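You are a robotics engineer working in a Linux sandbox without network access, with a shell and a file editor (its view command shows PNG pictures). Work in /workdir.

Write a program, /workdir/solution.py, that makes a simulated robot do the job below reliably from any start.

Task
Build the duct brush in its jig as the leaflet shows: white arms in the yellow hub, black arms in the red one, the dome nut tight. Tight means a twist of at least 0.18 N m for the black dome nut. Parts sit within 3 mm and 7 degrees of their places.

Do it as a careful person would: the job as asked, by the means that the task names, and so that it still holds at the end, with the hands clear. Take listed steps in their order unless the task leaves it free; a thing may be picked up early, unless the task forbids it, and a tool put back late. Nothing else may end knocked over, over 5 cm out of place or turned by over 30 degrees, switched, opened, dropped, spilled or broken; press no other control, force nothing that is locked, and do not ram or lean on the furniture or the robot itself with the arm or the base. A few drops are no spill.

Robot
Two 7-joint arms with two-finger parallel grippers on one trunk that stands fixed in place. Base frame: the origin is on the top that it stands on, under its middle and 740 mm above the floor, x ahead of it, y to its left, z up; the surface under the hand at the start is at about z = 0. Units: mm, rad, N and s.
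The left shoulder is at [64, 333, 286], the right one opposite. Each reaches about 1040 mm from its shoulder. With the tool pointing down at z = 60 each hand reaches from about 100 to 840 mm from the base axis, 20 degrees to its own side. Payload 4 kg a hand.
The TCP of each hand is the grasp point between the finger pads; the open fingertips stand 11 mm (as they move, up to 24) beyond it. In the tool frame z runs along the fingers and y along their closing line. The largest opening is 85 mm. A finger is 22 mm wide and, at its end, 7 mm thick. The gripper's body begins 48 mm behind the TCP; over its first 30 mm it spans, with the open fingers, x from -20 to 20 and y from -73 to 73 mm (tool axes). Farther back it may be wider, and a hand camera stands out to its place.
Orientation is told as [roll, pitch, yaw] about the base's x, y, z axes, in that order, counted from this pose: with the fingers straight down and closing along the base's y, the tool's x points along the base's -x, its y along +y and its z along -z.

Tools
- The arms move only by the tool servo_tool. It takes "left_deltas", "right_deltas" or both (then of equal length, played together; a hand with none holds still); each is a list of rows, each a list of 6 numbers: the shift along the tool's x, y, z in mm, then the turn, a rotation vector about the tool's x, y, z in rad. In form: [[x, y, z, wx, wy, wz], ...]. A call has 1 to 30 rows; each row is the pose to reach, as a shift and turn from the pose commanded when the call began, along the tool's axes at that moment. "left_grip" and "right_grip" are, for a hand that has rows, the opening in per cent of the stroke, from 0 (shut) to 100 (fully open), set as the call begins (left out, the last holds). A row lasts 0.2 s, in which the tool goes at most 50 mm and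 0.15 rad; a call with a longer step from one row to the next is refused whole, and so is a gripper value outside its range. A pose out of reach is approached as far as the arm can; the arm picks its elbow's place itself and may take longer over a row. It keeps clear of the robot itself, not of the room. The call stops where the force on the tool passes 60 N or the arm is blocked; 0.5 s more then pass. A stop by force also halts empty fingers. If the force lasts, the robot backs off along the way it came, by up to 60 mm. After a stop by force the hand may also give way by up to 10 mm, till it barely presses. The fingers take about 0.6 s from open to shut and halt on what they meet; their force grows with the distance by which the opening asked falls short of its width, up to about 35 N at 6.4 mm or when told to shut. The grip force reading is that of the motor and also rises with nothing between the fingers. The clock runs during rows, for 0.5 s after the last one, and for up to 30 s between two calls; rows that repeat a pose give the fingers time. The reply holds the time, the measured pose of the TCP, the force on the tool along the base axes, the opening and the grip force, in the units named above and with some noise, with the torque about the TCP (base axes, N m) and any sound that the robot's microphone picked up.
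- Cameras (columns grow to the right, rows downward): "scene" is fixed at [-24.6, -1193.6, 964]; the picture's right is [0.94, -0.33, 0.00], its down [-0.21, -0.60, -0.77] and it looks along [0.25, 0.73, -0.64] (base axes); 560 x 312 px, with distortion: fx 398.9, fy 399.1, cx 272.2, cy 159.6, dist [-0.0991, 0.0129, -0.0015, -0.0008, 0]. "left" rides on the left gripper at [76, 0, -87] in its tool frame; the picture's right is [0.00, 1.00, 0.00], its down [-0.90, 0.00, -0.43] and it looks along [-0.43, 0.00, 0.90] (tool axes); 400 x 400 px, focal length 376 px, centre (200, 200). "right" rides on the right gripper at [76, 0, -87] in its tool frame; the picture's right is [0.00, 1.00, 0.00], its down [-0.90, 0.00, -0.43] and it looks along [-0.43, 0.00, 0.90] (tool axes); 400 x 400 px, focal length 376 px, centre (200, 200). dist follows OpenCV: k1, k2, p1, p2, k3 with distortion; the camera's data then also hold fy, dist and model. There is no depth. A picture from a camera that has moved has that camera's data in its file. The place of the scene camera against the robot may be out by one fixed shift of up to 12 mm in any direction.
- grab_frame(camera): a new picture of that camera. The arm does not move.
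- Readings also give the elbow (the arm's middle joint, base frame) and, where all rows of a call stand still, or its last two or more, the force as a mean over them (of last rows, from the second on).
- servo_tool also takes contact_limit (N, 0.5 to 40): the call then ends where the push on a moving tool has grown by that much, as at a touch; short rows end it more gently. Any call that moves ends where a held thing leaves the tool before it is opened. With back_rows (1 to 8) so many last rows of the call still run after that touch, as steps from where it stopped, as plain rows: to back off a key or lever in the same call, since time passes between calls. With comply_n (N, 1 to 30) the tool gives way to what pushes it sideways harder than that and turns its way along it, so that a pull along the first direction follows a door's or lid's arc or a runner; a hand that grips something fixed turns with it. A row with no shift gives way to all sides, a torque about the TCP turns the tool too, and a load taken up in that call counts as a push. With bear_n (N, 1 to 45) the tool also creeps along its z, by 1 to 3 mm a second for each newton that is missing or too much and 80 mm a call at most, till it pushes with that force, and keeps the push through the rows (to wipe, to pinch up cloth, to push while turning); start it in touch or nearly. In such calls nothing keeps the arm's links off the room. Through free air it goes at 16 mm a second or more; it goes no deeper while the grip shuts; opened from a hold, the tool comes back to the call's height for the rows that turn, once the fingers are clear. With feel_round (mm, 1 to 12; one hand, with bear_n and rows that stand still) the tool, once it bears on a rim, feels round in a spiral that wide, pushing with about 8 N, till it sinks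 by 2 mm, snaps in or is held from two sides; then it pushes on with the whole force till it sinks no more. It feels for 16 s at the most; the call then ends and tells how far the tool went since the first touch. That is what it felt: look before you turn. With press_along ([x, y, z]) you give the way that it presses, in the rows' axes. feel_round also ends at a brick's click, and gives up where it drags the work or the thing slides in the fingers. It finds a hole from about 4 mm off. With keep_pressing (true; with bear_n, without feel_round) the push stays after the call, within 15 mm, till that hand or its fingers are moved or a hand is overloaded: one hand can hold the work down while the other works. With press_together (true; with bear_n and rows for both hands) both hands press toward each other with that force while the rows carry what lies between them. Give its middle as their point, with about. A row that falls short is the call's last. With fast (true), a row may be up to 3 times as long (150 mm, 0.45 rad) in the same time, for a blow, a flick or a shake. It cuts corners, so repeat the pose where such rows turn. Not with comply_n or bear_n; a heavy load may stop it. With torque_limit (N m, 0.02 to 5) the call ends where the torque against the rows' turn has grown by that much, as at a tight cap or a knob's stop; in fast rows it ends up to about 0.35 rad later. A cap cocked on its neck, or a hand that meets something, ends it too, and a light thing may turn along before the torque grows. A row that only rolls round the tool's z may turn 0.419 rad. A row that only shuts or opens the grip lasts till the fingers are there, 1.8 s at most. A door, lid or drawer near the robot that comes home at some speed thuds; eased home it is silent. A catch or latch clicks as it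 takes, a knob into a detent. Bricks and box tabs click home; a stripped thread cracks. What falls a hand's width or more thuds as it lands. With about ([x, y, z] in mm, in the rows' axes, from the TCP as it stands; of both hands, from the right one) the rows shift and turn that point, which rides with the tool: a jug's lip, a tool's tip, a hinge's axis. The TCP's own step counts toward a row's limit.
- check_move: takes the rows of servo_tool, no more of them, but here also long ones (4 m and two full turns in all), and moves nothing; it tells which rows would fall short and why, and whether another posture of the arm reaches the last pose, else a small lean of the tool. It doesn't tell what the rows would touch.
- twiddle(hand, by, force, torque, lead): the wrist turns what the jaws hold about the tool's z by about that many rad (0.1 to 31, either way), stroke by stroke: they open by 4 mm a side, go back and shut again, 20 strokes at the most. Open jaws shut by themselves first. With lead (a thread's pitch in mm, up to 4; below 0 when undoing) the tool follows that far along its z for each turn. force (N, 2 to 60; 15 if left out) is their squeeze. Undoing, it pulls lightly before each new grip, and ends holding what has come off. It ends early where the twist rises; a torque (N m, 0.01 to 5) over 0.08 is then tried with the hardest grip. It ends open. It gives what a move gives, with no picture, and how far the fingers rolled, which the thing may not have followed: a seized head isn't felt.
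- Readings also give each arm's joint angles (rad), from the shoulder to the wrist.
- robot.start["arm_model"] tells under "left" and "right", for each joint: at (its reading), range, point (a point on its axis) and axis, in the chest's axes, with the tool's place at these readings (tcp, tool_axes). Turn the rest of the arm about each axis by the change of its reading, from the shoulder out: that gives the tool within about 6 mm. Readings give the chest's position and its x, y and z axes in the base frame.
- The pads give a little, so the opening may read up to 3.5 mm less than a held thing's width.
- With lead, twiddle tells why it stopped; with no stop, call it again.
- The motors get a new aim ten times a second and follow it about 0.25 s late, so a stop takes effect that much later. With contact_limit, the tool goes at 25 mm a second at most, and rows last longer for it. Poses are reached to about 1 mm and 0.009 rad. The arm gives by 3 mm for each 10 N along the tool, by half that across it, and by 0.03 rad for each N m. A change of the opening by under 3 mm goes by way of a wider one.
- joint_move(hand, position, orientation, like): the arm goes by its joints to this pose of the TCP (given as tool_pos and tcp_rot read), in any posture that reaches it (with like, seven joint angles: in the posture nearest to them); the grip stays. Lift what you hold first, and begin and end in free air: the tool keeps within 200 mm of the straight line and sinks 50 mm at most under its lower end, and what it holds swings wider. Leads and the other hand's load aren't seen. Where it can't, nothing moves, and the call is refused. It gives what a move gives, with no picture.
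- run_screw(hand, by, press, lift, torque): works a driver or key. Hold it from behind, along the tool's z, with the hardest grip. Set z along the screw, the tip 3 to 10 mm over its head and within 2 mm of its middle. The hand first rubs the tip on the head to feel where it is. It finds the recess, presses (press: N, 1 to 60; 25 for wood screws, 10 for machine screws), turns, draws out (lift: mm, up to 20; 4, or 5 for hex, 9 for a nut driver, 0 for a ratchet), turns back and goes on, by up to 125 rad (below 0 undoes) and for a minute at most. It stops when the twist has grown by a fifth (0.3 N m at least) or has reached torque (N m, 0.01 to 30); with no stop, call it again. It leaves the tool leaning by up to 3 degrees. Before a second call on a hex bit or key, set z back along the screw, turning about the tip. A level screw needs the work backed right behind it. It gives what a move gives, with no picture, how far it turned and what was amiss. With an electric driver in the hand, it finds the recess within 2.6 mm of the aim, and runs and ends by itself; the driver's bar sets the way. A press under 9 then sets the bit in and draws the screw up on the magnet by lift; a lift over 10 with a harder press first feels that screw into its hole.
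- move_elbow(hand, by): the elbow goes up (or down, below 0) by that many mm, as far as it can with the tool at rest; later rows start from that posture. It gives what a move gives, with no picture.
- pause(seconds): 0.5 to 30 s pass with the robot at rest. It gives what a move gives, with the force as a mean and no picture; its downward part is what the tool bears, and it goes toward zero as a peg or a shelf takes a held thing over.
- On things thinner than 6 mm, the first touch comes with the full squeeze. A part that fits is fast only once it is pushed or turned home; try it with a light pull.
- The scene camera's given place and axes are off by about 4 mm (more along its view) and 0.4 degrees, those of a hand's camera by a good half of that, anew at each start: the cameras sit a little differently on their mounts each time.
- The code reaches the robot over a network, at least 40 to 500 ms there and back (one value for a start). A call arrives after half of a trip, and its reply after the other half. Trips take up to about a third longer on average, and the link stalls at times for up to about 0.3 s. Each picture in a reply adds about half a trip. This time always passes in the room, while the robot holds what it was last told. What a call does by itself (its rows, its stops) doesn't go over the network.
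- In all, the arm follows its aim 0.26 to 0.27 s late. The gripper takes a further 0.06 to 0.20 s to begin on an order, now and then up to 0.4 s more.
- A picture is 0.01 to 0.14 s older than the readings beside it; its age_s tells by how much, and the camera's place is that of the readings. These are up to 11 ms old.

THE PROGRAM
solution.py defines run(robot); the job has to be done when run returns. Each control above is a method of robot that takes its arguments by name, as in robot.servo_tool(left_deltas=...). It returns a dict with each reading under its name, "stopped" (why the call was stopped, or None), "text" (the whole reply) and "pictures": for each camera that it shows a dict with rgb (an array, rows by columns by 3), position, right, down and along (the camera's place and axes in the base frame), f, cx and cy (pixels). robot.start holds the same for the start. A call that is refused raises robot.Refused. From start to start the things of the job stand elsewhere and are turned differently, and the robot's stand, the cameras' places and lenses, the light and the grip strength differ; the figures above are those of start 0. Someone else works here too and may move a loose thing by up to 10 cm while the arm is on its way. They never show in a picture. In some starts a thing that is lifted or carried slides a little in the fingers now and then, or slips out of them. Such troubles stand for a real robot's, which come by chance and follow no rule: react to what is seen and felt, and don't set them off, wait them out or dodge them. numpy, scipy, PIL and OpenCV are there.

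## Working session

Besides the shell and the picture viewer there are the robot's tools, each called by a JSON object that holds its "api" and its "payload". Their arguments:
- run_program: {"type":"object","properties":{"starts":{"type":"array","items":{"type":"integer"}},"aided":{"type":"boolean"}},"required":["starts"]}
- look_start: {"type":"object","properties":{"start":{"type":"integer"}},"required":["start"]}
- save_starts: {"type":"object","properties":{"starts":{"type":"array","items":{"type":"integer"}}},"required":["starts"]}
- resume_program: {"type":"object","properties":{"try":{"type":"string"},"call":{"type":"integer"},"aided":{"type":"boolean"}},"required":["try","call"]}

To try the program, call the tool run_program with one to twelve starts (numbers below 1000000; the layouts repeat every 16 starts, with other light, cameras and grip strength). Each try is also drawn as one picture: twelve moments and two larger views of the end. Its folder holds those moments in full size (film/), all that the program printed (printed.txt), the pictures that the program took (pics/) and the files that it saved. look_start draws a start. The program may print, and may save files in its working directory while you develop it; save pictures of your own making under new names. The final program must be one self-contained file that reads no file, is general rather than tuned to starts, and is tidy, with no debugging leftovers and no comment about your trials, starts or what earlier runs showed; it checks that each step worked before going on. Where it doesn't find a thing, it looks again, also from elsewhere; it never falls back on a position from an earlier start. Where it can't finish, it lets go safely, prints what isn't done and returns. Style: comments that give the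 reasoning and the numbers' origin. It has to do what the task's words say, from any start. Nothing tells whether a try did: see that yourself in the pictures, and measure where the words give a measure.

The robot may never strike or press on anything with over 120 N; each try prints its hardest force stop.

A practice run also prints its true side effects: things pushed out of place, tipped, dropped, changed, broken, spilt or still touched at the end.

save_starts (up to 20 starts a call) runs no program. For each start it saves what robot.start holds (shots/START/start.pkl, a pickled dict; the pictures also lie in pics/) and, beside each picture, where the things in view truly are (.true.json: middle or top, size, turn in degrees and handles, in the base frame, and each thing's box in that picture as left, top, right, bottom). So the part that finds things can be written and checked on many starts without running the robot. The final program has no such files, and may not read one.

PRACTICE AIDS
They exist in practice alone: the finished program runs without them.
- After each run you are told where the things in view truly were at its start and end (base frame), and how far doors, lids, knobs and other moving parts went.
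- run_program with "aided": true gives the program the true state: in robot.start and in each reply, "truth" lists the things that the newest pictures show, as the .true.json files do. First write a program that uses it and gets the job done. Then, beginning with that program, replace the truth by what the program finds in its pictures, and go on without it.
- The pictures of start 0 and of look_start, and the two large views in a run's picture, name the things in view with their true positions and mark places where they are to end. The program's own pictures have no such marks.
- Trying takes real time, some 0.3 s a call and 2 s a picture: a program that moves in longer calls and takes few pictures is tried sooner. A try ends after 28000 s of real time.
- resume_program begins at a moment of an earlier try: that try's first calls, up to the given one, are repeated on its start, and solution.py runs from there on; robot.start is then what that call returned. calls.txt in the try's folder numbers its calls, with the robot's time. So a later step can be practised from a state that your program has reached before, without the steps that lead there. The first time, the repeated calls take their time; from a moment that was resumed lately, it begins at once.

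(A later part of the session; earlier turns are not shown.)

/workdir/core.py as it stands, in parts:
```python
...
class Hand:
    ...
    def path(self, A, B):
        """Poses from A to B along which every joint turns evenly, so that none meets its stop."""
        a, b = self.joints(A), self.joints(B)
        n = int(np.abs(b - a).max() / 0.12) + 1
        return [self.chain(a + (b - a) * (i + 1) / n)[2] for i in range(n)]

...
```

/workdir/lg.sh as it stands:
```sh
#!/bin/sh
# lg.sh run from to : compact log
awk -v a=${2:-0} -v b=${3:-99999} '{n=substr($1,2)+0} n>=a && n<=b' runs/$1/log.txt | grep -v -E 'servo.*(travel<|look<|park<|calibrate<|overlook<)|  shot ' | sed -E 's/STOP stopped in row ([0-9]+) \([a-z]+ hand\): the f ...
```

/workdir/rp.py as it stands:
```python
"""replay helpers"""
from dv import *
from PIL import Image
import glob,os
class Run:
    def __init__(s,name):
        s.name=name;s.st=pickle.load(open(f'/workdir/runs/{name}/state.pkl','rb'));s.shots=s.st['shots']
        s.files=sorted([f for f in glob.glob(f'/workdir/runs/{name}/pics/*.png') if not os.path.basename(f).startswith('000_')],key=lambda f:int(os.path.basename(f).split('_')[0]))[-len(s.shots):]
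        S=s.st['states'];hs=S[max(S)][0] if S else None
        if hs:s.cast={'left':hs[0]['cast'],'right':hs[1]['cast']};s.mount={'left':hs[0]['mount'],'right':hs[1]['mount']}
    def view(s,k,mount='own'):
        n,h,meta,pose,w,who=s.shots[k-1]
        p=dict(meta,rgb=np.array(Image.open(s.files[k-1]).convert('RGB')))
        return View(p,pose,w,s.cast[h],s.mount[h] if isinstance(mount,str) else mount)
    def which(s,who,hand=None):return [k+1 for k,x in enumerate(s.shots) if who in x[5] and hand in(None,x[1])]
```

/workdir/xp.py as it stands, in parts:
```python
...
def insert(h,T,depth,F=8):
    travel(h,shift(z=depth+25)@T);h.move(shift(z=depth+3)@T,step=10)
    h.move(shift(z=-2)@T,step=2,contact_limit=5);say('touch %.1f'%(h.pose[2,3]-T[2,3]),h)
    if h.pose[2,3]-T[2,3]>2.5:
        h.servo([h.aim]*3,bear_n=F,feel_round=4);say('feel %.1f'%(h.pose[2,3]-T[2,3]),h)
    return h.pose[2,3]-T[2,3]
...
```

```bash
cd /workdir && for s in 12 13; do grep -B7 -m1 "TROUBLE.*blocked" runs/017_start$s/log.txt | cut -c1-250; grep walls runs/017_start$s/log.txt; echo; done; sed -n '/TROUBLE.*blocked/,$p' runs/017_start12/log.txt | sed -E 's/ +/ /g' | cut -c1-200 | head -60
```

```text
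[161 400]    shot 51 left [ 396.5 -159.4  185.4] age 0.032 look<inspect<add
[161 400]   fit follow<inspect<add yellow [ 355.6 -160.8   61.1] yaw -90.3 lean 0.0 sup 0.96 moved [-0.2 -0.7 -0. ]  | TRUE yaw 90.0 tilt 0 d [-0.4 -0.8  0.1]
[161 400]   fit inspect<add<build white [ 420.5 -123.6   65.9] yaw 29.7 lean 0.0 sup 1.00 moved [-0.2  0.   0.1]  | TRUE yaw 30.0 tilt 0 d [-1.5 -0.6 -0.1]
[161 400] STEP add ['white'] cpu 35
[162 406]    servo l 16 [582.2 176.5 584.3] F [ 0.6  0.5 -0.3] w 84.8 J3 0.58 el 330    drive<park<look
[163 409]    joint l 0 [582.2 175.6 583.4] F [ 0.   0.  -0.4] w 84.8 J3 0.57 el 331    swing<drive<park
[164 411]    servo l 4 [553.2 259.1 660.4] F [-0.4 -0.9 -0.9] w 84.8 J3 0.48 el 387  STOP stopped in row 4 (left hand): the arm was blocked (upper arm on something outside); the commanded pose is now the measured one  drive<park<look
[164 411] TROUBLE the left hand was stopped: stopped in row 4 (left hand): the arm was blocked (upper arm on something outside); the commanded pose is now the measured one drive<park<look
[29 70]   walls [  740. -2000.   454.]
[72 180]   walls [  742. -2000.   452.]

[344 774]   search {'white': 1} []
[345 779]    servo l 19 [485.5  -8.9 323.9] F [0.  0.1 0.2] w 85.2 J3 1.05 el 76    drive<overlook<locate
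[346 779]    shot 95 left [485.5  -8.9 323.9] age 0.065 overlook<locate<fetch
[346 779]   search {'white': 1} ['white[579. 142.]1.00']
[347 784]    servo l 11 [568.7 185.8 562.8] F [ 0.4  0.4 -0.4] w 85.2 J3 1.01 el 329    drive<park<look
[348 787]    joint l 0 [569.1 185.7 562.3] F [ 0.4  0.4 -0.6] w 85.2 J3 1.01 el 331    swing<drive<park
[349 789]    servo l 2 [562.4 229.2 613. ] F [0.9 1.  0.1] w 85.2 J3 0.88 el 390  STOP stopped in row 2 (left hand): the arm was blocked (upper arm on something outside); the commanded pose is now the measured one  drive<park<look
[349 789] TROUBLE the left hand was stopped: stopped in row 2 (left hand): the arm was blocked (upper arm on something outside); the commanded pose is now the measured one drive<park<look
[33 70]   walls [ 742. -900.  450.]
[84 172]   walls [ 742. -900.  450.]

[164 411] TROUBLE the left hand was stopped: stopped in row 4 (left hand): the arm was blocked (upper arm on something outside); the commanded pose is now the measured one drive<park<look
[165 412] servo l 1 [553.2 259.2 660.5] F [-0.5 0. 0. ] w 84.8 J3 0.48 el 387 drive<park<look
[166 415] joint l 0 [553.3 258.6 660.8] F [-0.4 0.3 0. ] w 84.8 J3 0.03 el 344 swing<drive<park
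[167 418] servo l 5 [540.1 287. 683.4] F [ 0.3 -0.9 0.1] w 84.8 J3 0.05 el 349 drive<park<look
[168 424] servo r 28 [302.1 59.5 115.1] F [0. 0.3 0.1] w 85.3 J3 -0.15 el -150 drive<look<locate
[169 424] shot 52 right [302.1 59.5 115.1] age 0.044 look<locate<fetch
[170 430] servo r 17 [321.6 44.2 108.7] F [0.6 0.6 0.1] w 85.3 J3 -0.02 el -161 drive<look<locate
[171 430] shot 53 right [321.6 44.2 108.7] age 0.041 look<locate<fetch
[171 430] search {'white': 1} ['white[296. 54.]0.91']
[171 430] measure white [300.6 55.3 23.8] yaw -149.7 lean 0.0 sup 0.75 moved [4.2 1.3 0. ] | TRUE yaw -150.0 tilt 0 d [ 2.6 -0.7 -0.2]
[172 436] servo r 17 [334.9 75.4 93.2] F [-1.5 0.4 0.2] w 30.2 J3 -0.14 el -130 {'right_grip': 35.3} drive<reach_for<pick
[173 436] shot 54 right [334.9 75.4 93.2] age 0.038 reach_for<pick<take
[173 436] fit reach_for<pick<take white [300.5 55.2 23.8] yaw -149.9 lean 0.0 sup 0.75 moved [-0.1 -0.1 0. ] | TRUE yaw -150.0 tilt 0 d [ 2.5 -0.8 -0.2]
[173 436] close_on right white cost 0.0 slack 0.46 tilt 0
[174 440] servo r 10 [334.1 75.6 47.9] F [0.1 0.6 0.5] w 30.2 J3 -0.12 el -110 {'contact_limit': 5} close_on<reach_for<pick
[175 442] servo r 1 [334.2 75.6 48.3] F [ 0.6 -0.8 0.4] w 12.0 J3 -0.12 el -110 {'right_grip': 0.0} grip<close_on<reach_for
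[176 444] servo r 4 [334.3 75.6 73.1] F [0.6 0. 0.1] w 12.0 J3 -0.13 el -123 pick<take<fetch
[177 450] servo r 27 [ 390.4 -181.6 187.9] F [-0.2 0.4 0.1] w 12.0 J3 -0.81 el -365 drive<travel<line_up
[178 450] shot 55 right [ 390.4 -181.6 187.9] age 0.023 line_up<add<build
[178 450] fit check_hold<line_up<add white [ 425.6 -202.1 163.5] yaw -30.3 lean 0.1 sup 1.00 moved [ 1.2 -0.7 0.2] | TRUE yaw -30.0 tilt 0 d [ 0.6 -0.1 0.5]
[178 450] fit check_hold<line_up<add white [ 421.6 -199.8 163.3] yaw -30.3 lean 0.2 sup 0.05 moved [ 0.2 -0.1 0. ] | TRUE yaw -30.0 tilt 0 d [-3.4 2.2 0.3]
[178 450] fit check_hold<line_up<add white [ 425.8 -202.3 163. ] yaw -30.3 lean 0.2 sup 1.00 moved [-1.6 0.9 -0.3] | TRUE yaw -30.0 tilt 0 d [ 0.8 -0.3 0. ]
[178 450] fit follow<line_up<add yellow [ 356.8 -161. 61.1] yaw -90.3 lean 0.0 sup 1.00 moved [ 1.2 -0.2 0. ] | TRUE yaw 90.0 tilt 0 d [ 0.8 -1. 0.1]
[179 453] servo r 6 [ 385.5 -178.2 110.5] F [0.4 1. 0. ] w 12.0 J3 -0.69 el -351 line_up<add<build
[180 456] servo r 7 [ 386.5 -178.2 89.8] F [-0.5 -0.4 0.7] w 12.0 J3 -0.65 el -346 {'contact_limit': 6} STOP stopped in row 7 (right hand): the force on the tool changed by as much as was asked; the c
[180 456] seated [ 0.1 0.1 -0.4] turn 0.0
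[181 457] servo r 1 [ 386.5 -178.3 89.8] F [ 0. -0.4 -0.5] w 21.0 J3 -0.65 el -346 {'right_grip': 24.7} grip<let_go<add
[182 459] servo r 4 [ 386.5 -178.1 120.1] F [0.2 0.5 0.7] w 21.0 J3 -0.71 el -355 let_go<add<build
[183 460] servo r 1 [ 386.3 -178.6 144.9] F [0. 0.2 0.7] w 21.0 J3 -0.75 el -361 look<inspect<add
[184 464] servo r 11 [ 394.8 -190.5 186.9] F [ 1. -0.3 -0.6] w 85.0 J3 -0.79 el -413 {'right_grip': 100.0} drive<look<inspect
[185 464] shot 56 right [ 394.8 -190.5 186.9] age 0.041 look<inspect<add
[186 472] servo r 28 [ 405.1 -189. 186.3] F [0.5 0.3 0.6] w 85.0 J3 -0.07 el -293 drive<look<inspect
[187 473] servo r 3 [ 403.9 -189. 186.3] F [ 1.2 -0.5 0. ] w 85.0 J3 -0.07 el -295 drive<look<inspect
[188 473] shot 57 right [ 403.9 -189. 186.3] age 0.038 look<inspect<add
[188 473] fit follow<inspect<add yellow [ 357.1 -161.1 61.1] yaw -90.4 lean 0.0 sup 0.98 moved [ 0.3 -0.1 0. ] | TRUE yaw 90.0 tilt 0 d [ 1.1 -1.1 0.1]
[188 473] fit inspect<add<build white [ 421.7 -199.3 66.3] yaw -30.5 lean 0.0 sup 1.00 moved [-0. -0.2 0.5] | TRUE yaw -30.0 tilt 0 d [ 0.7 -0.3 0.3]
[188 473] STEP add ['white'] cpu 38
[189 479] servo r 17 [428.6 104.8 114.1] F [-0.2 0.2 -0.3] w 85.0 J3 -0.18 el -123 drive<look<locate
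[190 479] shot 58 right [428.6 104.8 114.1] age 0.039 look<locate<fetch
[191 484] servo r 17 [437.6 81.2 109.4] F [0.9 0.6 0.4] w 85.0 J3 -0.09 el -163 drive<look<locate
[192 484] shot 59 right [437.6 81.2 109.4] age 0.03 look<locate<fetch
[192 484] search {'white': 1} ['white[419. 106.]0.90']
[192 484] measure white [423.5 104.1 23.2] yaw -7.6 lean 0.0 sup 0.77 moved [ 4.8 -2.1 -0.5] | TRUE yaw -7.0 tilt 0 d [-0.5 -0.9 -0.8]
[193 489] servo r 13 [384.5 109.2 92.8] F [-0.3 0.8 0. ] w 30.6 J3 -0.15 el -114 {'right_grip': 35.3} drive<reach_for<pick
[194 489] shot 60 right [384.5 109.2 92.8] age 0.051 reach_for<pick<take
[194 489] fit reach_for<pick<take white [423.7 104. 23.2] yaw -7.6 lean 0.0 sup 0.78 moved [ 0.2 -0.1 -0. ] | TRUE yaw -7.0 tilt 0 d [-0.3 -1. -0.8]
[194 489] close_on right white cost 0.0 slack 0.59 tilt 0
[195 493] servo r 10 [385.8 109.3 47.3] F [0.9 0.5 0.4] w 30.6 J3 -0.13 el -98 {'contact_limit': 5} close_on<reach_for<pick
[196 495] servo r 1 [385.7 109.4 47.6] F [-0.1 -0.4 0.6] w 12.0 J3 -0.13 el -98 {'right_grip': 0.0} grip<close_on<reach_for
[197 496] servo r 4 [385.2 109. 72.9] F [-0.7 0. -0.6] w 12.0 J3 -0.14 el -105 pick<take<fetch
[198 503] servo r 29 [ 395.6 -171.9 186.7] F [ 0.3 0.9 -0.7] w 12.0 J3 -1.04 el -395 drive<travel<line_up
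[199 505] servo r 4 [ 391.1 -181.1 189. ] F [ 0.1 -0.2 0.1] w 12.0 J3 -1.08 el -406 drive<travel<line_up
[200 505] shot 61 right [ 391.1 -181.1 189. ] age 0.044 line_up<add<build
[200 505] fit check_hold<line_up<add white [ 359.5 -162.6 164.9] yaw 149.6 lean 0.2 sup 1.00 moved [ 1.4 -0.8 0.3] | TRUE yaw 149.0 tilt 0 d [ 1.5 -1.6 -1.1]
[200 505] fit check_hold<line_up<add white [ 359.9 -162.9 164.3] yaw 149.6 lean 0.2 sup 1.00 moved [-1.1 0.6 -0.3] | TRUE yaw 149.0 tilt 0 d [ 1.9 -1.9 -1.7]
[200 505] fit check_hold<line_up<add white [ 355.2 -160. 164.6] yaw 149.6 lean 0.2 sup 0.25 moved [ 0.2 -0.1 0. ] | TRUE yaw 149.0 tilt 0 d [-2.8 1. -1.4]
[200 505] fit follow<line_up<add yellow [ 356.8 -160.8 61.1] yaw -90.3 lean 0.0 sup 1.00 moved [-0.2 0.3 -0. ] | TRUE yaw 90.0 tilt 0 d [ 0.8 -0.8 0.1]
[201 509] servo r 9 [ 322.9 -142.2 110.5] F [-0.3 0.4 0.3] w 12.0 J3 -0.92 el -351 line_up<add<build
[202 511] servo r 7 [ 323.3 -141.5 89.6] F [ 0. -0.3 1.3] w 12.0 J3 -0.86 el -338 {'contact_limit': 6} STOP stopped in row 7 (right hand): the force on the tool changed by as much as was asked; the co
[202 511] seated [-0.5 -0. -0.3] turn -0.1
```

```bash
cd /workdir && n=$(grep "STEP add \['nut'\]" runs/017_start3/log.txt | head -1 | sed -E 's/\[([0-9]+).*/\1/'); W=260 ./lg.sh 017_start3 $n $((n+32)); n=$(grep "STEP add \['nut'\]" runs/017_start7/log.txt | head -1 | sed -E 's/\[([0-9]+).*/\1/'); W=260 ./lg.sh 017_start7 $n $((n+70)) | grep -v -E "close_on|search"
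```

```text
[549 1268] fit inspect disc [ 355.4 -158.2 112.4] yaw 94.5 lean 0.4 sup 0.65 moved [-0.6 0. 0.9] 
[549 1268] STEP add ['nut'] cpu 87
[554 1285] search {'nut': 1} ['nut[546. 264.]0.88']
[554 1285] measure nut [541.1 263.7 16.1] yaw -0.0 lean 0.0 sup 0.85 moved [-4.4 -0.8 -0.6] 
[555 1289] servo l 10 [540.8 263.7 72.1] F [ 0.7 0.3 -0.3] w 49.4 {'left_grip': 58.1} drive<reach_for<pick
[556 1289] fit reach_for<pick nut [541.2 263.5 16.1] yaw -0.0 lean 0.0 sup 0.79 moved [ 0.2 -0.2 -0. ] 
[556 1289] close_on left nut cost 0.0 slack 0.40 tilt 0
[557 1292] servo l 10 [540.8 263.2 26.1] F [ 0.2 0.5 -1.6] w 49.4 {'contact_limit': 5} close_on<reach_for<pick
[558 1293] servo l 1 [540.8 262.9 27.2] F [-0.4 -0.8 3.8] w 32.1 {'left_grip': 0.0} grip<close_on<reach_for
[559 1295] servo l 4 [541.1 263.7 51.7] F [-0.4 -0.4 0.2] w 32.1 pick
[561 1300] fit check_hold<line_up nut [ 317.9 -131.4 164.5] yaw -37.2 lean 8.2 sup 0.92 moved [ 2.5 -2.4 -1.3] 
[561 1300] fit follow<line_up disc [ 356. -160.4 111.5] yaw 89.6 lean 0.0 sup 0.70 moved [ 0.7 -2.2 0. ] 
[562 1302] servo l 5 [ 352.8 -157.4 172.1] F [-0.1 0. -0.6] w 32.1 line_up
[563 1304] servo l 6 [ 353.4 -157.7 159.6] F [ 1.1 -2.6 0.8] w 32.1 {'contact_limit': 6} TOUCH seat
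[564 1322] servo l 3 [ 352.3 -158.9 158.2] F [4.2 0.4 6.4] w 32.1 {'bear_n': 8, 'feel_round': 4} press<seat
[565 1323] servo l 1 [ 351.8 -158.9 158.2] F [ 5.6 -0.4 3.6] w 32.1 seat
[566 1324] servo l 3 [ 352.3 -159. 158.1] F [ 0.8 -0.4 -0.2] w 32.1 {'contact_limit': 6} TOUCH seat
[566 1324] seated [-0.2 -2.2 2.5] turn -0.8
[567 1390] twidd l 0 [ 352.2 -158.5 160. ] F [ 0.1 -0.7 -0.8] w 48.4 {'by': 25, 'lead': 1.2, 'force': 15, 'torque': 0.3} twiddle<<genexpr><tighten
[568 1452] twidd l 0 [ 354.1 -158.5 170.1] F [-0.6 -0.1 -0.4] w 46.7 {'by': 25, 'lead': 1.2, 'force': 15, 'torque': 0.3} twiddle<<genexpr><tighten
[569 1479] twidd l 0 [ 353. -155.4 179.6] F [ 0.2 -0.3 0.1] w 0.0 {'by': 25, 'lead': 1.2, 'force': 15, 'torque': 0.3} STOP the grip shut on nothing twiddle<<genexpr><tighten
[570 1481] twidd l 0 [ 353.1 -155.8 179.7] F [0.6 0.2 0.8] w 0.0 {'by': 25, 'lead': 1.2, 'force': 15, 'torque': 0.3} STOP the jaws are shut, and hold nothing twiddle<<genexpr><tighten
[571 1483] twidd l 0 [ 353.1 -155.8 179.7] F [-0.9 -0.5 0.1] w 0.0 {'by': 25, 'lead': 1.2, 'force': 15, 'torque': 0.3} STOP the jaws are shut, and hold nothing twiddle<<genexpr><tighten
[572 1486] twidd l 0 [ 353.1 -155.8 179.7] F [-0.6 0.3 0.2] w 0.0 {'by': 25, 'lead': 1.2, 'force': 15, 'torque': 0.3} STOP the jaws are shut, and hold nothing twiddle<<genexpr><tighten
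[573 1488] twidd l 0 [ 353.1 -155.8 179.7] F [-0.1 -0.2 1.4] w 0.0 {'by': 25, 'lead': 1.2, 'force': 15, 'torque': 0.3} STOP the jaws are shut, and hold nothing twiddle<<genexpr><tighten
[574 1489] servo l 1 [ 353.1 -155.8 179.6] F [ 0. -0.1 -0.3] w 40.1 {'left_grip': 47.5} grip<let_go
[575 1491] servo l 4 [ 349.5 -152.9 209.6] F [-1.2 0.3 0. ] w 40.1 let_go
[575 1491] TROUBLE the nut does not get tight add<run
[580 1504] measure nut [ 352.2 -159.1 167.1] yaw 41.9 lean 105.2 sup 0.28 moved [-0.1 1.1 -0.5] 
[577 1230] fit inspect disc [381.5 24. 111.9] yaw 88.3 lean 0.6 sup 0.70 moved [ 0. -0.2 0.4] 
[577 1230] STEP add ['nut'] cpu 80
[582 1246] measure nut [433.3 454.8 5.7] yaw -0.0 lean 177.1 sup 0.76 moved [ -4.7 0.3 -10.9] 
[583 1250] servo l 6 [451.9 447.3 71.8] F [-0.4 0.5 0. ] w 49.4 {'left_grip': 58.1} drive<reach_for<pick
[584 1250] fit reach_for<pick nut [432.9 455.3 5.8] yaw -0.0 lean 177.1 sup 0.54 moved [-0.4 0.5 0. ] 
[587 1255] servo l 4 [439.9 453.6 54.4] F [ 0.2 -0.2 -0.3] w 32.1 pick
[587 1255] HAND OVER
[594 1278] servo l 1 [ 319.7 -200.7 229.8] F [ 0.2 0.7 -0.6] w 48.3 {'left_grip': 55.8} grip<let_go<hand_over
[595 1281] servo l 8 [ 347.3 -136.4 228.6] F [-0.1 0.4 0.2] w 48.3 let_go<hand_over
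[600 1296] fit check_hold<line_up nut [334.8 5. 166. ] yaw 81.7 lean 8.6 sup 0.67 moved [ 0.2 0.2 -2. ] 
[600 1296] fit follow<line_up disc [381.1 24.1 111.5] yaw 80.6 lean 0.0 sup 0.55 moved [-0.5 0. 0. ] | TRUE yaw 10.0 tilt 0 d [-0.9 0.1 -0.5]
[601 1297] servo r 5 [380.1 22.5 174.3] F [ 0.2 -0.2 0.1] w 31.9 line_up
[602 1298] servo r 6 [380.8 23.4 173.6] F [-0.1 -0.6 0.9] w 31.9 {'contact_limit': 6} TOUCH seat
[603 1316] servo r 3 [379.7 25.3 173.2] F [-0.5 0.9 7.2] w 31.9 {'bear_n': 8, 'feel_round': 4} press<seat
[604 1317] servo r 1 [379.9 25.1 173.2] F [-0.4 0.5 5.5] w 31.9 seat
[605 1318] servo r 6 [380. 24.1 173.4] F [-1.3 0.3 1.3] w 31.9 {'contact_limit': 6} TOUCH seat
[606 1335] servo r 3 [385.8 26.9 172.6] F [-0.7 2.4 7.5] w 31.9 {'bear_n': 8, 'feel_round': 5} press<seat
[607 1336] servo r 1 [386.3 25.3 172.6] F [-0.3 2.9 5.1] w 31.9 seat
[608 1337] servo r 6 [385.9 24.8 172.8] F [0.2 0.1 1.7] w 31.9 {'contact_limit': 6} TOUCH seat
[609 1345] servo r 3 [394.9 29.9 159.3] F [0.7 0.4 1.2] w 31.9 {'bear_n': 8, 'feel_round': 6} STOP stopped in row 3 (right hand): it sank and bears again, or is held from two sides; the commanded pose is now the measured one press<seat
[610 1346] servo r 1 [394.4 29.6 160.9] F [ 0.3 0.8 -0.1] w 31.9 seat
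[611 1347] servo r 3 [396.5 31.3 155.8] F [1.9 0.4 5. ] w 31.9 {'contact_limit': 6} seat
[611 1347] TROUBLE the dome nut met nothing at its place seat
[613 1353] servo r 8 [418.6 218.7 48.5] F [ 0.3 -0.6 -0.2] w 31.9 {'contact_limit': 4} TOUCH put_down<recover
[614 1354] servo r 1 [417.9 218.3 48.5] F [ 0.4 -0.3 0.4] w 47.6 {'right_grip': 55.8} grip<let_go<put_down
[615 1356] servo r 5 [411.5 214.5 92.9] F [ 0.2 -0.6 0.3] w 47.6 let_go<put_down<recover
[620 1373] measure nut [420.2 219.1 25.5] yaw -0.1 lean 163.2 sup 0.68 moved [-1.5 2.1 -0.2] | TRUE yaw -54.0 tilt 166 d [ 0.2 0.1 -0.5]
[621 1377] servo r 11 [418.2 218.8 95.2] F [ 0.2 -0.2 0.3] w 49.2 {'right_grip': 58.1} drive<reach_for<pick
[622 1377] fit reach_for<pick nut [420.1 219.2 25.4] yaw 0.1 lean 163.2 sup 0.59 moved [-0.1 0.1 -0. ] | TRUE yaw -54.0 tilt 166 d [ 0.1 0.2 -0.6]
[625 1382] servo r 4 [418.9 218.2 74.6] F [ 0.4 0.5 -0.6] w 32.0 pick
[625 1382] HAND OVER
[632 1408] servo r 1 [ 400.7 -198.5 169.3] F [0.1 0.1 1. ] w 47.5 {'right_grip': 55.8} grip<let_go<hand_over
[633 1410] servo r 8 [ 400.6 -269.6 169. ] F [-1. -0.4 0.2] w 47.5 let_go<hand_over
[639 1430] fit check_hold<line_up nut [363. 68.4 165.6] yaw 21.5 lean 3.9 sup 0.72 moved [ 0.9 -1.5 -0.5] | TRUE yaw -54.0 tilt 166 d [ -57. -150.6 139.6]
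[639 1430] fit follow<line_up disc [380.4 21.7 111.5] yaw 80.6 lean 0.0 sup 0.75 moved [-0.7 -2.4 0. ] | TRUE yaw 9.0 tilt 0 d [ 1.4 -0.3 -0.5]
[640 1432] servo l 5 [379.2 23.3 171.5] F [0. 0.2 0.7] w 31.9 line_up
[641 1434] servo l 6 [380. 24.9 156.2] F [ 2.3 -0.2 0. ] w 31.5 {'contact_limit': 6} TOUCH seat
[641 1434] seated [0.9 0.6 1.4] turn -0.3
[642 1500] twidd l 0 [380.2 24.9 155.7] F [ 0.5 0.7 -0.4] w 46.8 {'by': 25, 'lead': 1.2, 'force': 15, 'torque': 0.3} twiddle<<genexpr><tighten
[643 1561] twidd l 0 [381.1 25.1 154.5] F [ 0.8 0.1 -0.5] w 46.8 {'by': 25, 'lead': 1.2, 'force': 15, 'torque': 0.3} twiddle<<genexpr><tighten
[644 1626] twidd l 0 [381.6 25.4 154.1] F [-0.6 -0.1 0.7] w 45.9 {'by': 25, 'lead': 1.2, 'force': 15, 'torque': 0.3} STOP the twist at the wrist rose to the torque asked for twiddle<<genexpr><tighten
[645 1627] servo l 1 [381.6 25.4 154.1] F [-0.9 0.6 0.5] w 40.0 {'left_grip': 47.5} grip<let_go
[646 1628] servo l 3 [381.1 27.2 184.2] F [-0.1 0.5 0.6] w 40.0 let_go
```

```bash
cd /workdir && grep -h "fit check_hold.* nut" runs/017_*/log.txt | cut -c1-150; grep -h -B1 "joint " runs/017_*/log.txt | grep -v shot | grep -oE "(servo|joint) [lr] [0-9]+ \[[^]]*\].* J3 [-0-9.]+" | sed -E 's/F \[.*J3/J3/; s/ +/ /g' | awk '/^servo/{p=$0;j=$NF} /^joint/{a=$NF<0?-$NF:$NF; if(a>0.2) print p, " -> ", $NF; else n++} END{print n, "good"}'
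cat > v/t.py <<'E'
import sys; sys.path.insert(0,'/workdir')
from rp import *
ims=[]
for s in (3,7,1,2,8,9,13,14):
    R=Run(f'017_start{s}');ks=R.which('line_up')
    for k in ks[-2 if s==7 else -1:]:
        im=np.array(Image.open(R.files[k-1]).convert('RGB'))[170:400,85:315]
        im=(np.clip(im/255.,0,1)**.55*255).astype(np.uint8)
        ims.append(cv2.resize(im,(460,460),interpolation=cv2.INTER_CUBIC))
Image.fromarray(np.vstack([np.hstack(ims[i:i+3]) for i in (0,3,6)])).save('v/a.png')
E
python v/t.py
```

```text
[699 1621]   fit check_hold<line_up<add nut [334.3 -18.3 164.9] yaw 0.0 lean 2.1 sup 0.77 moved [-0.5  0.3 -0.3] 
[752 1742]   fit check_hold<line_up<add nut [ 297.  -242.   165.5] yaw -69.7 lean 6.8 sup 0.68 moved [-1.2 -1.4 -0.9] 
[610 1377]   fit check_hold<line_up<add nut [370.7 117.5 164.8] yaw 174.1 lean 0.1 sup 0.79 moved [ 0.6 -1.4 -0.2] 
[695 1496]   fit check_hold<line_up<add nut [ 239.4 -164.1  166.3] yaw -26.9 lean 1.9 sup 0.74 moved [ 0.6 -0.4 -0.3] 
[561 1300]   fit check_hold<line_up<add nut [ 317.9 -131.4  164.5] yaw -37.2 lean 8.2 sup 0.92 moved [ 2.5 -2.4 -1.3] 
[600 1296]   fit check_hold<line_up<add nut [334.8   5.  166. ] yaw 81.7 lean 8.6 sup 0.67 moved [ 0.2  0.2 -2. ] 
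[639 1430]   fit check_hold<line_up<add nut [363.   68.4 165.6] yaw 21.5 lean 3.9 sup 0.72 moved [ 0.9 -1.5 -0.5]  | TRUE yaw -54.0 tilt 166 d [ -57. 
[644 1555]   fit check_hold<line_up<add nut [ 353.2 -151.6  164.4] yaw -0.5 lean 2.2 sup 0.80 moved [-0.2  0.3 -0.4] 
[600 1360]   fit check_hold<line_up<add nut [312.4  66.5 166.3] yaw -92.7 lean 0.1 sup 0.81 moved [-0.2  0.8 -0.6] 
servo l 16 [582.2 176.5 584.3] J3 0.58  ->  0.57
servo l 11 [568.7 185.8 562.8] J3 1.01  ->  1.01
servo l 16 [568.5 157.4 584.7] J3 0.31  ->  0.31
servo r 1 [376.1 -6.7 350.4] J3 0.02  ->  -0.21
servo l 22 [579.7 161. 571.4] J3 0.44  ->  0.44
156 good
```

View /workdir/v/a.png

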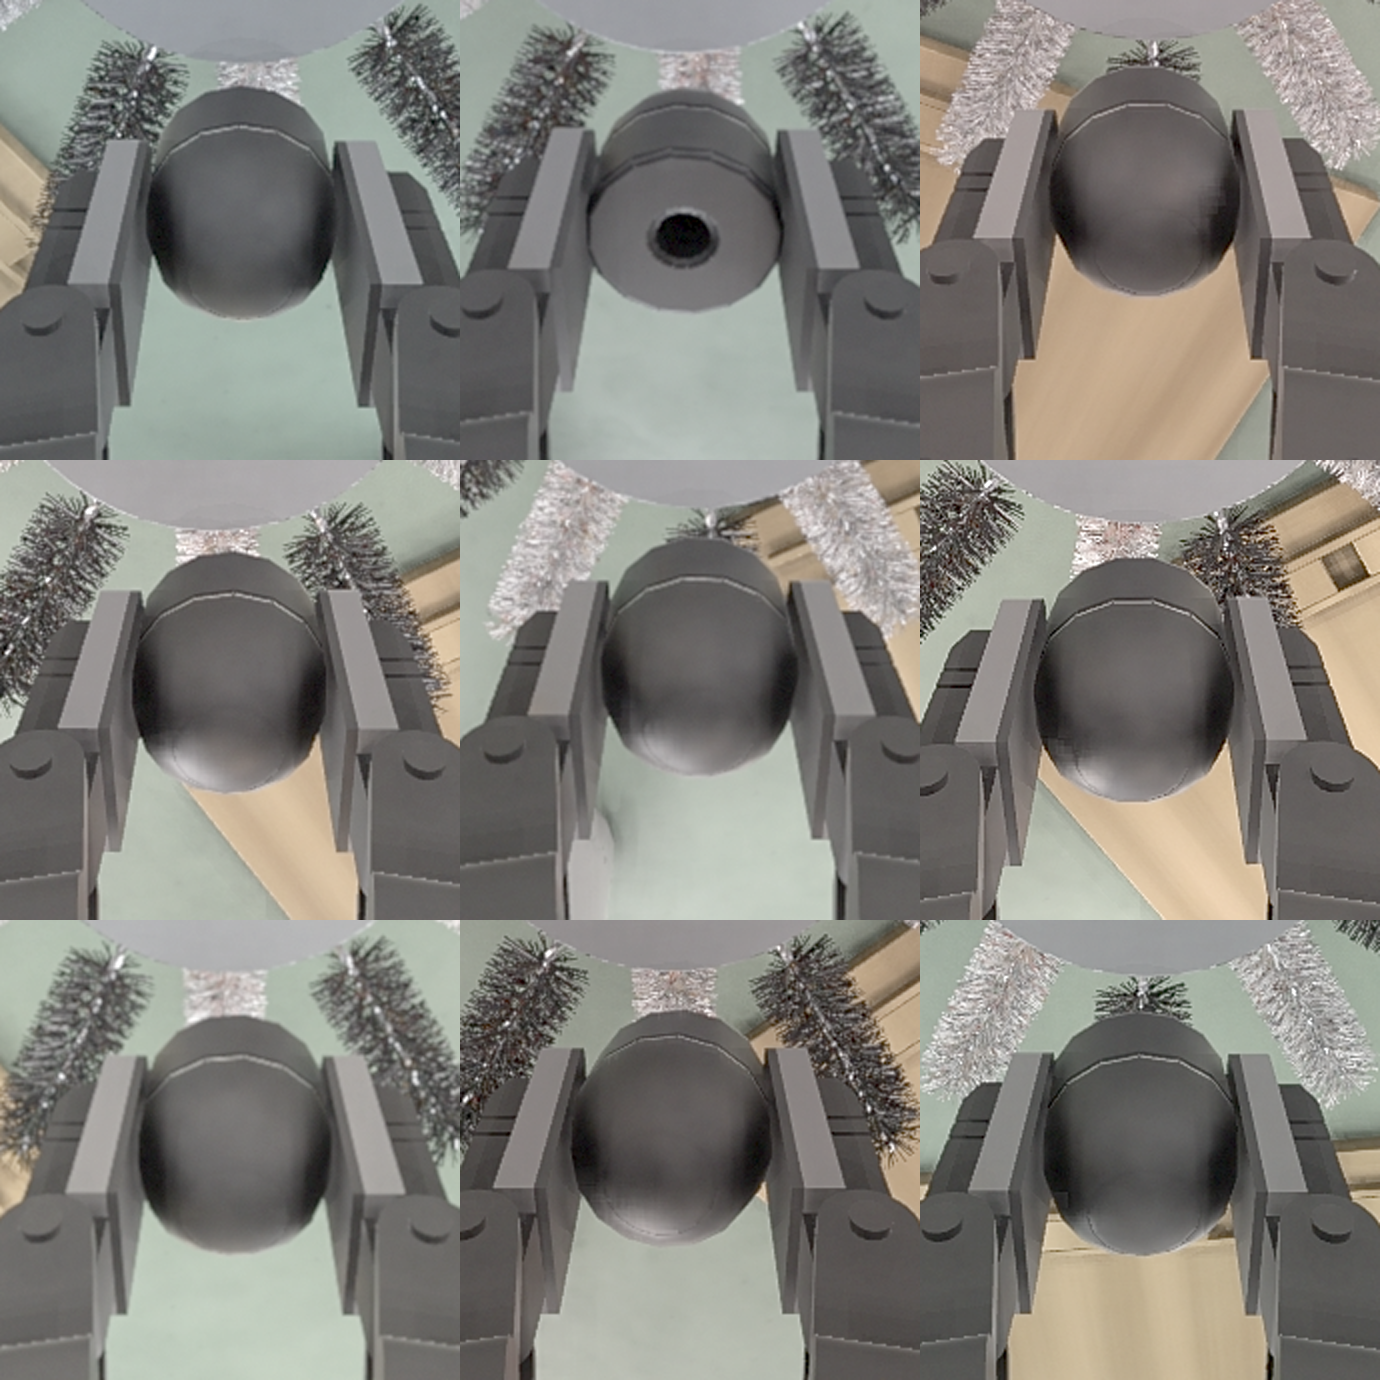

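```bash
cd /workdir && W=190 ./lg.sh 017_start12 240 270; echo; W=190 ./lg.sh 017_start5 326 380 | head -50
```

```text
[240 605] servo r 4 [ 325.2 -436.7 75. ] F [0.4 0.3 0.4] w 11.9 pick<set_aside
[242 612] servo r 9 [ 396.8 -540.1 50.3] F [-0.2 -0.9 1.3] w 11.9 {'contact_limit': 4} TOUCH put_down<set_aside<make_room
[243 613] servo r 1 [ 396.9 -540.1 50.2] F [-0.4 0.3 -0.4] w 28.4 {'right_grip': 32.9} grip<let_go<put_down
[244 615] servo r 5 [ 389.9 -551.6 93.3] F [ 1. -0.4 0.8] w 28.4 let_go<put_down<set_aside
[252 634] search {'white': 1} ['white[174. 184.]0.88']
[252 634] measure white [173.5 181.3 16.1] yaw -165.3 lean 90.2 sup 0.87 moved [-0.4 -2.4 1.3] | TRUE yaw -165.0 tilt 90 d [ 2.5 -0.7 0.1]
[254 641] servo r 15 [166.5 182.4 81.3] F [-0.4 -0.3 -0.1] w 42.5 {'right_grip': 49.4} drive<reach_for<pick
[255 641] fit reach_for<pick white [173.4 181.5 16.1] yaw -165.6 lean 90.2 sup 0.63 moved [-0.1 0.3 0. ] | TRUE yaw -165.0 tilt 90 d [ 2.4 -0.5 0.1]
[255 641] close_on right white cost 1.0 slack 0.71 tilt 13
[256 645] servo r 10 [156.5 180.4 37.3] F [ 0.6 -0.4 -0.2] w 42.5 {'contact_limit': 5} close_on<reach_for<pick
[257 647] servo r 1 [156.8 180.3 37.5] F [-0.6 -0.3 -0.3] w 24.5 {'right_grip': 0.0} grip<close_on<reach_for
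[258 649] servo r 4 [156.3 180.2 62.9] F [-0.2 0.2 0.6] w 24.0 pick
[258 649] HAND OVER
[261 660] close_on left white cost 0.0 slack 0.65 tilt 52
[262 665] servo l 15 [464. 106.7 92.2] F [ 0.3 0.8 -0.7] w 30.4 {'contact_limit': 5} TOUCH close_on<hand_over
[263 667] servo l 5 [497.6 147.9 133.4] F [-0.3 0.5 0.6] w 30.4 close_on<hand_over
[263 667] TROUBLE the fingers met something 4 mm short of the white arm close_on<hand_over
[263 667] TROUBLE there is no free spot for the white arm put_down<recover
[263 667] TROUBLE there is no free spot for the white arm put_down<recover
[263 667] TROUBLE there is no free spot for the white arm put_down<recover
[263 667] TROUBLE there is no free spot for the white arm put_down<recover
[263 667] TROUBLE there is no free spot for the white arm put_down<recover
[263 667] TROUBLE there is no free spot for the white arm put_down<recover
[263 667] TROUBLE there is no free spot for the white arm put_down<recover
[263 667] TROUBLE 8 tries did not get past this build<run<run
[263 667] TROUBLE there is no free spot for the white arm put_down<withdraw<run
[264 669] servo r 23 [397.8 98.2 77.8] F [ 0.2 -0.8 0.8] w 24.0 {'contact_limit': 4} TOUCH withdraw<run<run
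[265 671] servo r 1 [397.6 98.3 77.7] F [0.3 0.2 0.3] w 39.8 {'right_grip': 47.1} grip<let_go<withdraw
[266 673] servo r 8 [398.7 47.6 126.8] F [ 0. 0.6 -1.3] w 39.8 let_go<withdraw<run

[327 757] search {'white': 1} ['white[438. 385.]0.94']
[327 757] measure white [439.2 381.8 23.3] yaw 119.7 lean 0.0 sup 0.82 moved [ 1.5 -3.1 -0.5] | TRUE yaw 120.0 tilt 0 d [-0.8 -0.2 -0.7]
[328 763] servo l 15 [457.9 347.8 92.5] F [-1.4 0.1 -0.4] w 29.6 {'left_grip': 35.3} drive<reach_for<pick
[329 763] fit reach_for<pick white [439.2 382. 23.3] yaw 119.5 lean 0.0 sup 0.83 moved [-0. 0.2 -0. ] | TRUE yaw 120.0 tilt 0 d [-0.8 -0. -0.7]
[329 763] close_on left white cost 0.0 slack 0.27 tilt 0
[330 766] servo l 9 [457.9 347.6 47.8] F [0.5 0.4 0. ] w 29.6 {'contact_limit': 5} close_on<reach_for<pick
[331 766] servo l 1 [457.9 347.8 48. ] F [0.5 0.5 1. ] w 12.1 {'left_grip': 0.0} grip<close_on<reach_for
[332 768] servo l 4 [458.5 348.7 72.5] F [0.1 0.4 0.2] w 10.7 pick
[333 769] TROUBLE the left hand was stopped: stopped in row 3 (left hand): the held thing left the tool; the commanded pose is now the measured one drive<travel<line_up
[337 779] search {'white': 1} ['white[435. 384.]0.74']
[341 788] search {'white': 1} ['white[442. 376.]0.88']
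[341 788] measure white [439.7 382.3 23.8] yaw 119.5 lean 0.0 sup 0.83 moved [-1.8 6.4 0.1] | TRUE yaw 120.0 tilt 0 d [-0.3 0.3 -0.2]
[342 797] servo l 30 [458.5 353.4 93.2] F [-0.7 -0.3 -0.2] w 30.6 {'left_grip': 35.3} drive<reach_for<pick
[343 799] servo l 5 [458.6 348. 93.2] F [0.2 0.1 0.1] w 30.6 {'left_grip': 35.3} drive<reach_for<pick
[344 799] fit reach_for<pick white [439.5 382. 23.8] yaw 119.6 lean 0.0 sup 0.81 moved [-0.2 -0.3 0. ] | TRUE yaw 120.0 tilt 0 d [-0.5 -0. -0.2]
[344 799] close_on left white cost 0.0 slack 0.27 tilt 0
[345 802] servo l 10 [457.9 348.6 48.2] F [-0.2 0.1 0.2] w 30.4 {'contact_limit': 5} close_on<reach_for<pick
[346 802] servo l 1 [458. 348.4 48.5] F [-0.7 1.7 0. ] w 12.0 {'left_grip': 0.0} grip<close_on<reach_for
[347 804] servo l 4 [458.6 348.3 73.7] F [-0.3 1. -0.4] w 12.0 pick
[349 808] fit check_hold<line_up white [307.6 175.7 164.8] yaw 156.3 lean 0.4 sup 0.88 moved [-0.4 0.3 0.1] | TRUE yaw 156.0 tilt 1 d [-0.4 -0.3 -0.2]
[349 808] fit check_hold<line_up white [310.9 174.3 164.7] yaw 156.3 lean 0.4 sup 0.12 moved [-0.4 0.2 0. ] | TRUE yaw 156.0 tilt 1 d [ 2.9 -1.7 -0.3]
[349 808] fit check_hold<line_up white [307.3 175.9 164.4] yaw 156.3 lean 0.3 sup 0.94 moved [ 2.5 -1. -0.4] | TRUE yaw 156.0 tilt 1 d [-0.7 -0.1 -0.6]
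[349 808] fit follow<line_up yellow [378.1 144.2 61. ] yaw -143.6 lean 0.0 sup 1.00 moved [-0.1 -0.3 -0. ] | TRUE yaw -84.0 tilt 0 d [-0.9 0.2 -0. ]
[350 810] servo l 6 [345.3 159. 110.8] F [-0.3 0.8 -0.7] w 12.0 line_up
[351 812] servo l 7 [345.2 158.5 90.8] F [0.6 0.3 0.9] w 12.0 {'contact_limit': 6} TOUCH seat
[351 812] seated [ 0.3 -0.2 0.5] turn 0.1
[352 813] servo l 1 [345.8 158.1 90.5] F [ 0.2 -0.9 -0.1] w 20.7 {'left_grip': 24.7} grip<let_go
[353 815] servo l 4 [344.5 159.2 121.1] F [0.2 0.6 0.2] w 20.7 let_go
[359 825] fit follow<inspect yellow [378.4 144.5 61. ] yaw -143.5 lean 0.0 sup 0.95 moved [0.3 0.3 0. ] | TRUE yaw -84.0 tilt 0 d [-0.6 0.5 -0. ]
[359 825] fit inspect white [309.6 174.2 65.7] yaw 156.5 lean 0.0 sup 0.98 moved [ 0.1 -0.2 -0. ] | TRUE yaw 156.0 tilt 0 d [-0.4 0.2 -0.3]
[360 828] joint l 0 [335.4 174.8 185.9] F [ 0.4 -0.3 0.7] w 84.9 swing<straighten
[360 828] STEP add ['white'] cpu 75
[368 847] search {'black': 1} ['black[220. 105.]0.82']
[368 847] measure black [218.4 104.4 15.1] yaw 162.3 lean 0.0 sup 0.63 moved [-1.9 -0.3 0.4] | TRUE yaw 161.0 tilt 0 d [ 1.4 -0.6 0.1]
[368 847] SET ASIDE black [218.4 104.4 15.1] yaw 162.3 lean 0.0 sup 0.00
[370 852] servo r 13 [256. 92.7 84.9] F [ 0.6 -0.7 0. ] w 30.1 {'right_grip': 35.3} drive<reach_for<pick
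[371 852] fit reach_for<pick black [218.5 104. 15.1] yaw 162.1 lean 0.0 sup 0.63 moved [ 0.1 -0.4 0. ] | TRUE yaw 161.0 tilt 0 d [ 1.5 -1. 0.1]
[371 852] close_on right black cost 0.0 slack 0.39 tilt 0
[372 855] servo r 10 [255.5 92.2 39.1] F [0.2 0.1 0.6] w 30.1 {'contact_limit': 5} close_on<reach_for<pick
[373 856] servo r 1 [255.5 92.3 39.3] F [-0.3 0.2 0.6] w 11.8 {'right_grip': 0.0} grip<close_on<reach_for
[374 858] servo r 4 [255.5 92.5 64.8] F [-0.4 0.2 0. ] w 11.8 pick<set_aside
[377 864] servo r 9 [ 398.2 -119.8 48.4] F [-0.6 -0.5 -0.8] w 11.8 {'contact_limit': 4} TOUCH put_down<set_aside<make_room
[378 865] servo r 1 [ 398.2 -119.8 48.3] F [0.1 0.3 0.7] w 28.0 {'right_grip': 32.9} grip<let_go<put_down
[379 867] servo r 5 [ 398.6 -120.2 93.5] F [ 0.4 -0.8 0.1] w 28.0 let_go<put_down<set_aside
```

```bash
cd /workdir && grep -n -E "STEP|SET ASIDE|check |TROUBLE" runs/017_start0/log.txt | sed -E 's/ +/ /g' | cut -c1-230 | sed -n 18,44p; grep -h -E "on the floor|floor" runs/017_start5/*.txt | head
```

```text
367:[320 612] STEP add ['white'] cpu 47
405:[350 678] STEP add ['white'] cpu 50
412:[355 685] SET ASIDE black [ 326.8 -232.8 14.3] yaw -18.5 lean 0.0 sup 0.00
459:[393 763] STEP add ['red'] cpu 54
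467:[401 778] SET ASIDE red [ 153.5 -474.1 20. ] yaw -14.8 lean 7.7 sup 0.00
510:[437 846] STEP add ['black'] cpu 62
519:[446 865] SET ASIDE black [ 251.7 -334.4 23.1] yaw -88.8 lean 0.0 sup 0.00
567:[488 931] STEP add ['black'] cpu 67
576:[497 952] SET ASIDE black [ 166.4 -343.1 23.7] yaw 115.2 lean 0.0 sup 0.00
599:[520 1001] SET ASIDE black [ 223.6 -358.3 16.5] yaw -150.1 lean 9.4 sup 0.00
623:[545 1053] SET ASIDE black [ 219.6 -362.3 16.6] yaw -150.6 lean 8.7 sup 0.00
638:[560 1082] TROUBLE no hand can take the black arm to its place fetch<add<build
648:[570 1104] SET ASIDE black [ 220.4 -361.3 16.8] yaw -149.9 lean 9.0 sup 0.00
673:[596 1157] SET ASIDE black [ 217.4 -362.2 16.3] yaw -150.4 lean 9.5 sup 0.00
697:[621 1208] SET ASIDE black [ 217.7 -361.6 16.7] yaw -150.3 lean 8.0 sup 0.00
712:[636 1237] TROUBLE no hand can take the black arm to its place fetch<add<build
722:[646 1259] SET ASIDE black [ 219.6 -360.7 16.2] yaw -150.4 lean 9.5 sup 0.00
747:[672 1312] SET ASIDE black [ 219.6 -361.2 17.4] yaw -150.1 lean 8.0 sup 0.00
770:[696 1362] SET ASIDE black [ 219.4 -361.1 16.2] yaw -150.3 lean 9.1 sup 0.00
785:[711 1391] TROUBLE no hand can take the black arm to its place fetch<add<build
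795:[721 1413] SET ASIDE black [ 220.6 -361.2 16.6] yaw -149.2 lean 9.3 sup 0.00
808:[734 1440] TROUBLE the right hand was stopped: stopped in row 7 (right hand): the held thing left the tool; the commanded pose is now the measured one drive<travel<put_down
823:[749 1469] SET ASIDE black [ 200.3 -371.8 17.2] yaw -151.4 lean 8.5 sup 0.00
843:[768 1498] SET ASIDE black [ 218.2 -360.9 17. ] yaw -150.9 lean 8.3 sup 0.00
866:[792 1548] SET ASIDE black [ 218.8 -360.9 16.2] yaw -150.0 lean 9.9 sup 0.00
880:[806 1576] TROUBLE no hand can take the black arm to its place fetch<add<build
890:[816 1598] SET ASIDE black [ 216.9 -362.8 16.9] yaw -150.2 lean 8.0 sup 0.00
```

```bash
cd /workdir && grep -n -E "STEP|SET ASIDE|check |TROUBLE|thud|search all|put_down.*contact|contact.*put_down" runs/017_start5/log.txt | sed -E 's/ +/ /g; s/STOP.*one//' | cut -c1-250 | sed -n 3,44p
```

```text
49:[45 85] search all ['jig[380. 144.]1.00', 'red[ 176. -158.]1.00', 'disc[ 376. -346.]0.98', 'yellow[300. 390.]0.98', 'white[313. 614.]0.92', 'white[313. 275.]0.92', 'nut[606. 536.]0.89', 'white[188. 385.]0.88', 'arbor[386. 630.]0.88', 'white[414. 3
99:[88 178] search all ['red[ 178. -160.]0.98', 'yellow[298. 394.]0.98', 'disc[ 378. -350.]0.97', 'white[313. 277.]0.93', 'white[313. 616.]0.91', 'white[188. 389.]0.90', 'nut[606. 538.]0.89', 'white[412. 399.]0.88', 'arbor[386. 632.]0.88', 'white[423
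100:[88 178] STEP free_the_jig ['arbor'] cpu 35
101:[88 178] STEP clear_corners ['arbor'] cpu 35
110:[95 211] SET ASIDE white [526.5 348.9 15. ] yaw 88.9 lean 89.4 sup 0.00
132:[115 272] servo r 9 [ 379.3 -104.9 47.9] F [-0.2 -0.2 0.6] w 11.8 J3 -0.27 el -236 {'contact_limit': 4} STOP stopped in row 9 (right hand): the force on the tool changed by as much as was asked; the commanded pose now lies on the row's line, as f
141:[121 284] SET ASIDE black [445.7 -72.3 24.3] yaw 152.0 lean 0.0 sup 0.00
150:[128 304] servo r 9 [ 442.1 -418.9 30.1] F [-0.5 -0.4 0.8] w 24.1 J3 0.38 el -322 {'contact_limit': 4} STOP stopped in row 9 (right hand): the force on the tool changed by as much as was asked; the commanded pose now lies on the row's line, as fa
151:[129 305] servo r 1 [ 442.1 -418.9 30. ] F [ 1.6 -0.1 0. ] w 40.4 J3 0.38 el -322 {'right_grip': 47.1} ['heard: thud'] grip<let_go<put_down
152:[130 307] servo r 5 [ 447.7 -418.6 74.6] F [-0.1 -0.2 -0.1] w 40.4 J3 0.42 el -315 ['heard: thud'] let_go<put_down<set_aside
160:[135 321] SET ASIDE black [450.6 21.9 14.6] yaw 169.6 lean 0.0 sup 0.00
170:[143 347] servo r 9 [ 416.2 -532.9 32.1] F [-0.3 0.1 0. ] w 11.9 J3 -0.30 el -559 {'contact_limit': 4} put_down<set_aside<clear_corners
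171:[144 348] servo r 1 [ 416.4 -532.9 32.2] F [0.2 0. 0.3] w 28.0 J3 -0.30 el -563 {'right_grip': 32.9} ['heard: thud, thud'] grip<let_go<put_down
173:[145 350] STEP add ['arbor'] cpu 46
205:[167 405] STEP add ['yellow'] cpu 48
212:[171 413] SET ASIDE yellow [296.8 392.4 22.5] yaw 17.9 lean 0.3 sup 0.00
221:[178 430] servo l 9 [426.3 600.1 44.5] F [ 0.7 0.6 -0.1] w 24.0 J3 0.26 el 454 {'contact_limit': 4} STOP stopped in row 8 (left hand): the force on the tool changed by as much as was asked; the commanded pose now lies on the row's line, as far al
253:[200 476] STEP add ['white'] cpu 54
289:[224 530] STEP add ['white'] cpu 56
325:[248 596] STEP add ['white'] cpu 58
360:[271 647] STEP add ['white'] cpu 61
393:[292 688] STEP add ['white'] cpu 64
403:[302 709] check right right hand would fall short: row 19, 20, 21, 22 (row 19: the arm would meet the robot's body; short by 6.0 mm and 0.0 rad; no clear posture reaches the last pose from here; it does with the tool turne can_follow<reach_for<pi
404:[303 709] check right right hand would fall short: row 19, 20, 21, 22 (row 19: the arm would meet the robot's body; short by 8.0 mm and 0.0 rad; no clear posture reaches the last pose from here; it does with the tool turne can_follow<reach_for<pi
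405:[303 709] SET ASIDE white [187.7 386.7 15.5] yaw 92.4 lean 0.0 sup 0.00
406:[304 709] check right right hand would fall short: row 19, 20, 21, 22 (row 19: the arm would meet the robot's body; short by 6.0 mm and 0.0 rad; no clear posture reaches the last pose from here; it does with the tool turne can_follow<reach_for<pi
407:[305 709] check right right hand would fall short: row 19, 20, 21, 22 (row 19: the arm would meet the robot's body; short by 8.0 mm and 0.0 rad; no clear posture reaches the last pose from here; it does with the tool turne can_follow<reach_for<pi
408:[306 709] check right right hand would fall short: row 24 (row 24: the arm would meet the robot's body; short by 45.0 mm and 0.0 rad; no clear posture reaches the last pose from here; it does with the tool turned by [-0.01 can_follow<reach_for<pi
409:[307 709] check right right hand would fall short: row 24, 25 (row 24: the arm would meet the robot's body; short by 26.0 mm and 0.0 rad; no clear posture reaches the last pose from here; it does with the tool turned by [- can_follow<reach_for<pi
421:[320 743] servo l 9 [450.7 362.3 49.8] F [-0.2 0.6 1.4] w 11.9 J3 0.38 el 459 {'contact_limit': 4} STOP stopped in row 8 (left hand): the force on the tool changed by as much as was asked; the commanded pose now lies on the row's line, as far alo
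439:[333 769] TROUBLE the left hand was stopped: stopped in row 3 (left hand): the held thing left the tool; the commanded pose is now the measured one drive<travel<line_up
479:[360 828] STEP add ['white'] cpu 75
488:[368 847] SET ASIDE black [218.4 104.4 15.1] yaw 162.3 lean 0.0 sup 0.00
497:[377 864] servo r 9 [ 398.2 -119.8 48.4] F [-0.6 -0.5 -0.8] w 11.8 J3 -0.02 el -211 {'contact_limit': 4} STOP stopped in row 8 (right hand): the force on the tool changed by as much as was asked; the commanded pose now lies on the row's line, as 
506:[385 874] SET ASIDE black [275.7 34.6 13.9] yaw 174.6 lean 0.0 sup 0.00
516:[395 894] servo r 9 [186.6 59.5 38.2] F [0. 0.2 0.1] w 12.0 J3 -0.64 el -124 {'contact_limit': 4} STOP stopped in row 8 (right hand): the force on the tool changed by as much as was asked; the commanded pose now lies on the row's line, as far alo
555:[425 956] STEP add ['red'] cpu 83
585:[449 998] STEP add ['black'] cpu 85
623:[479 1067] STEP add ['black'] cpu 87
658:[502 1132] STEP add ['black'] cpu 90
691:[527 1174] STEP add ['black'] cpu 92
727:[551 1228] STEP add ['black'] cpu 94
```

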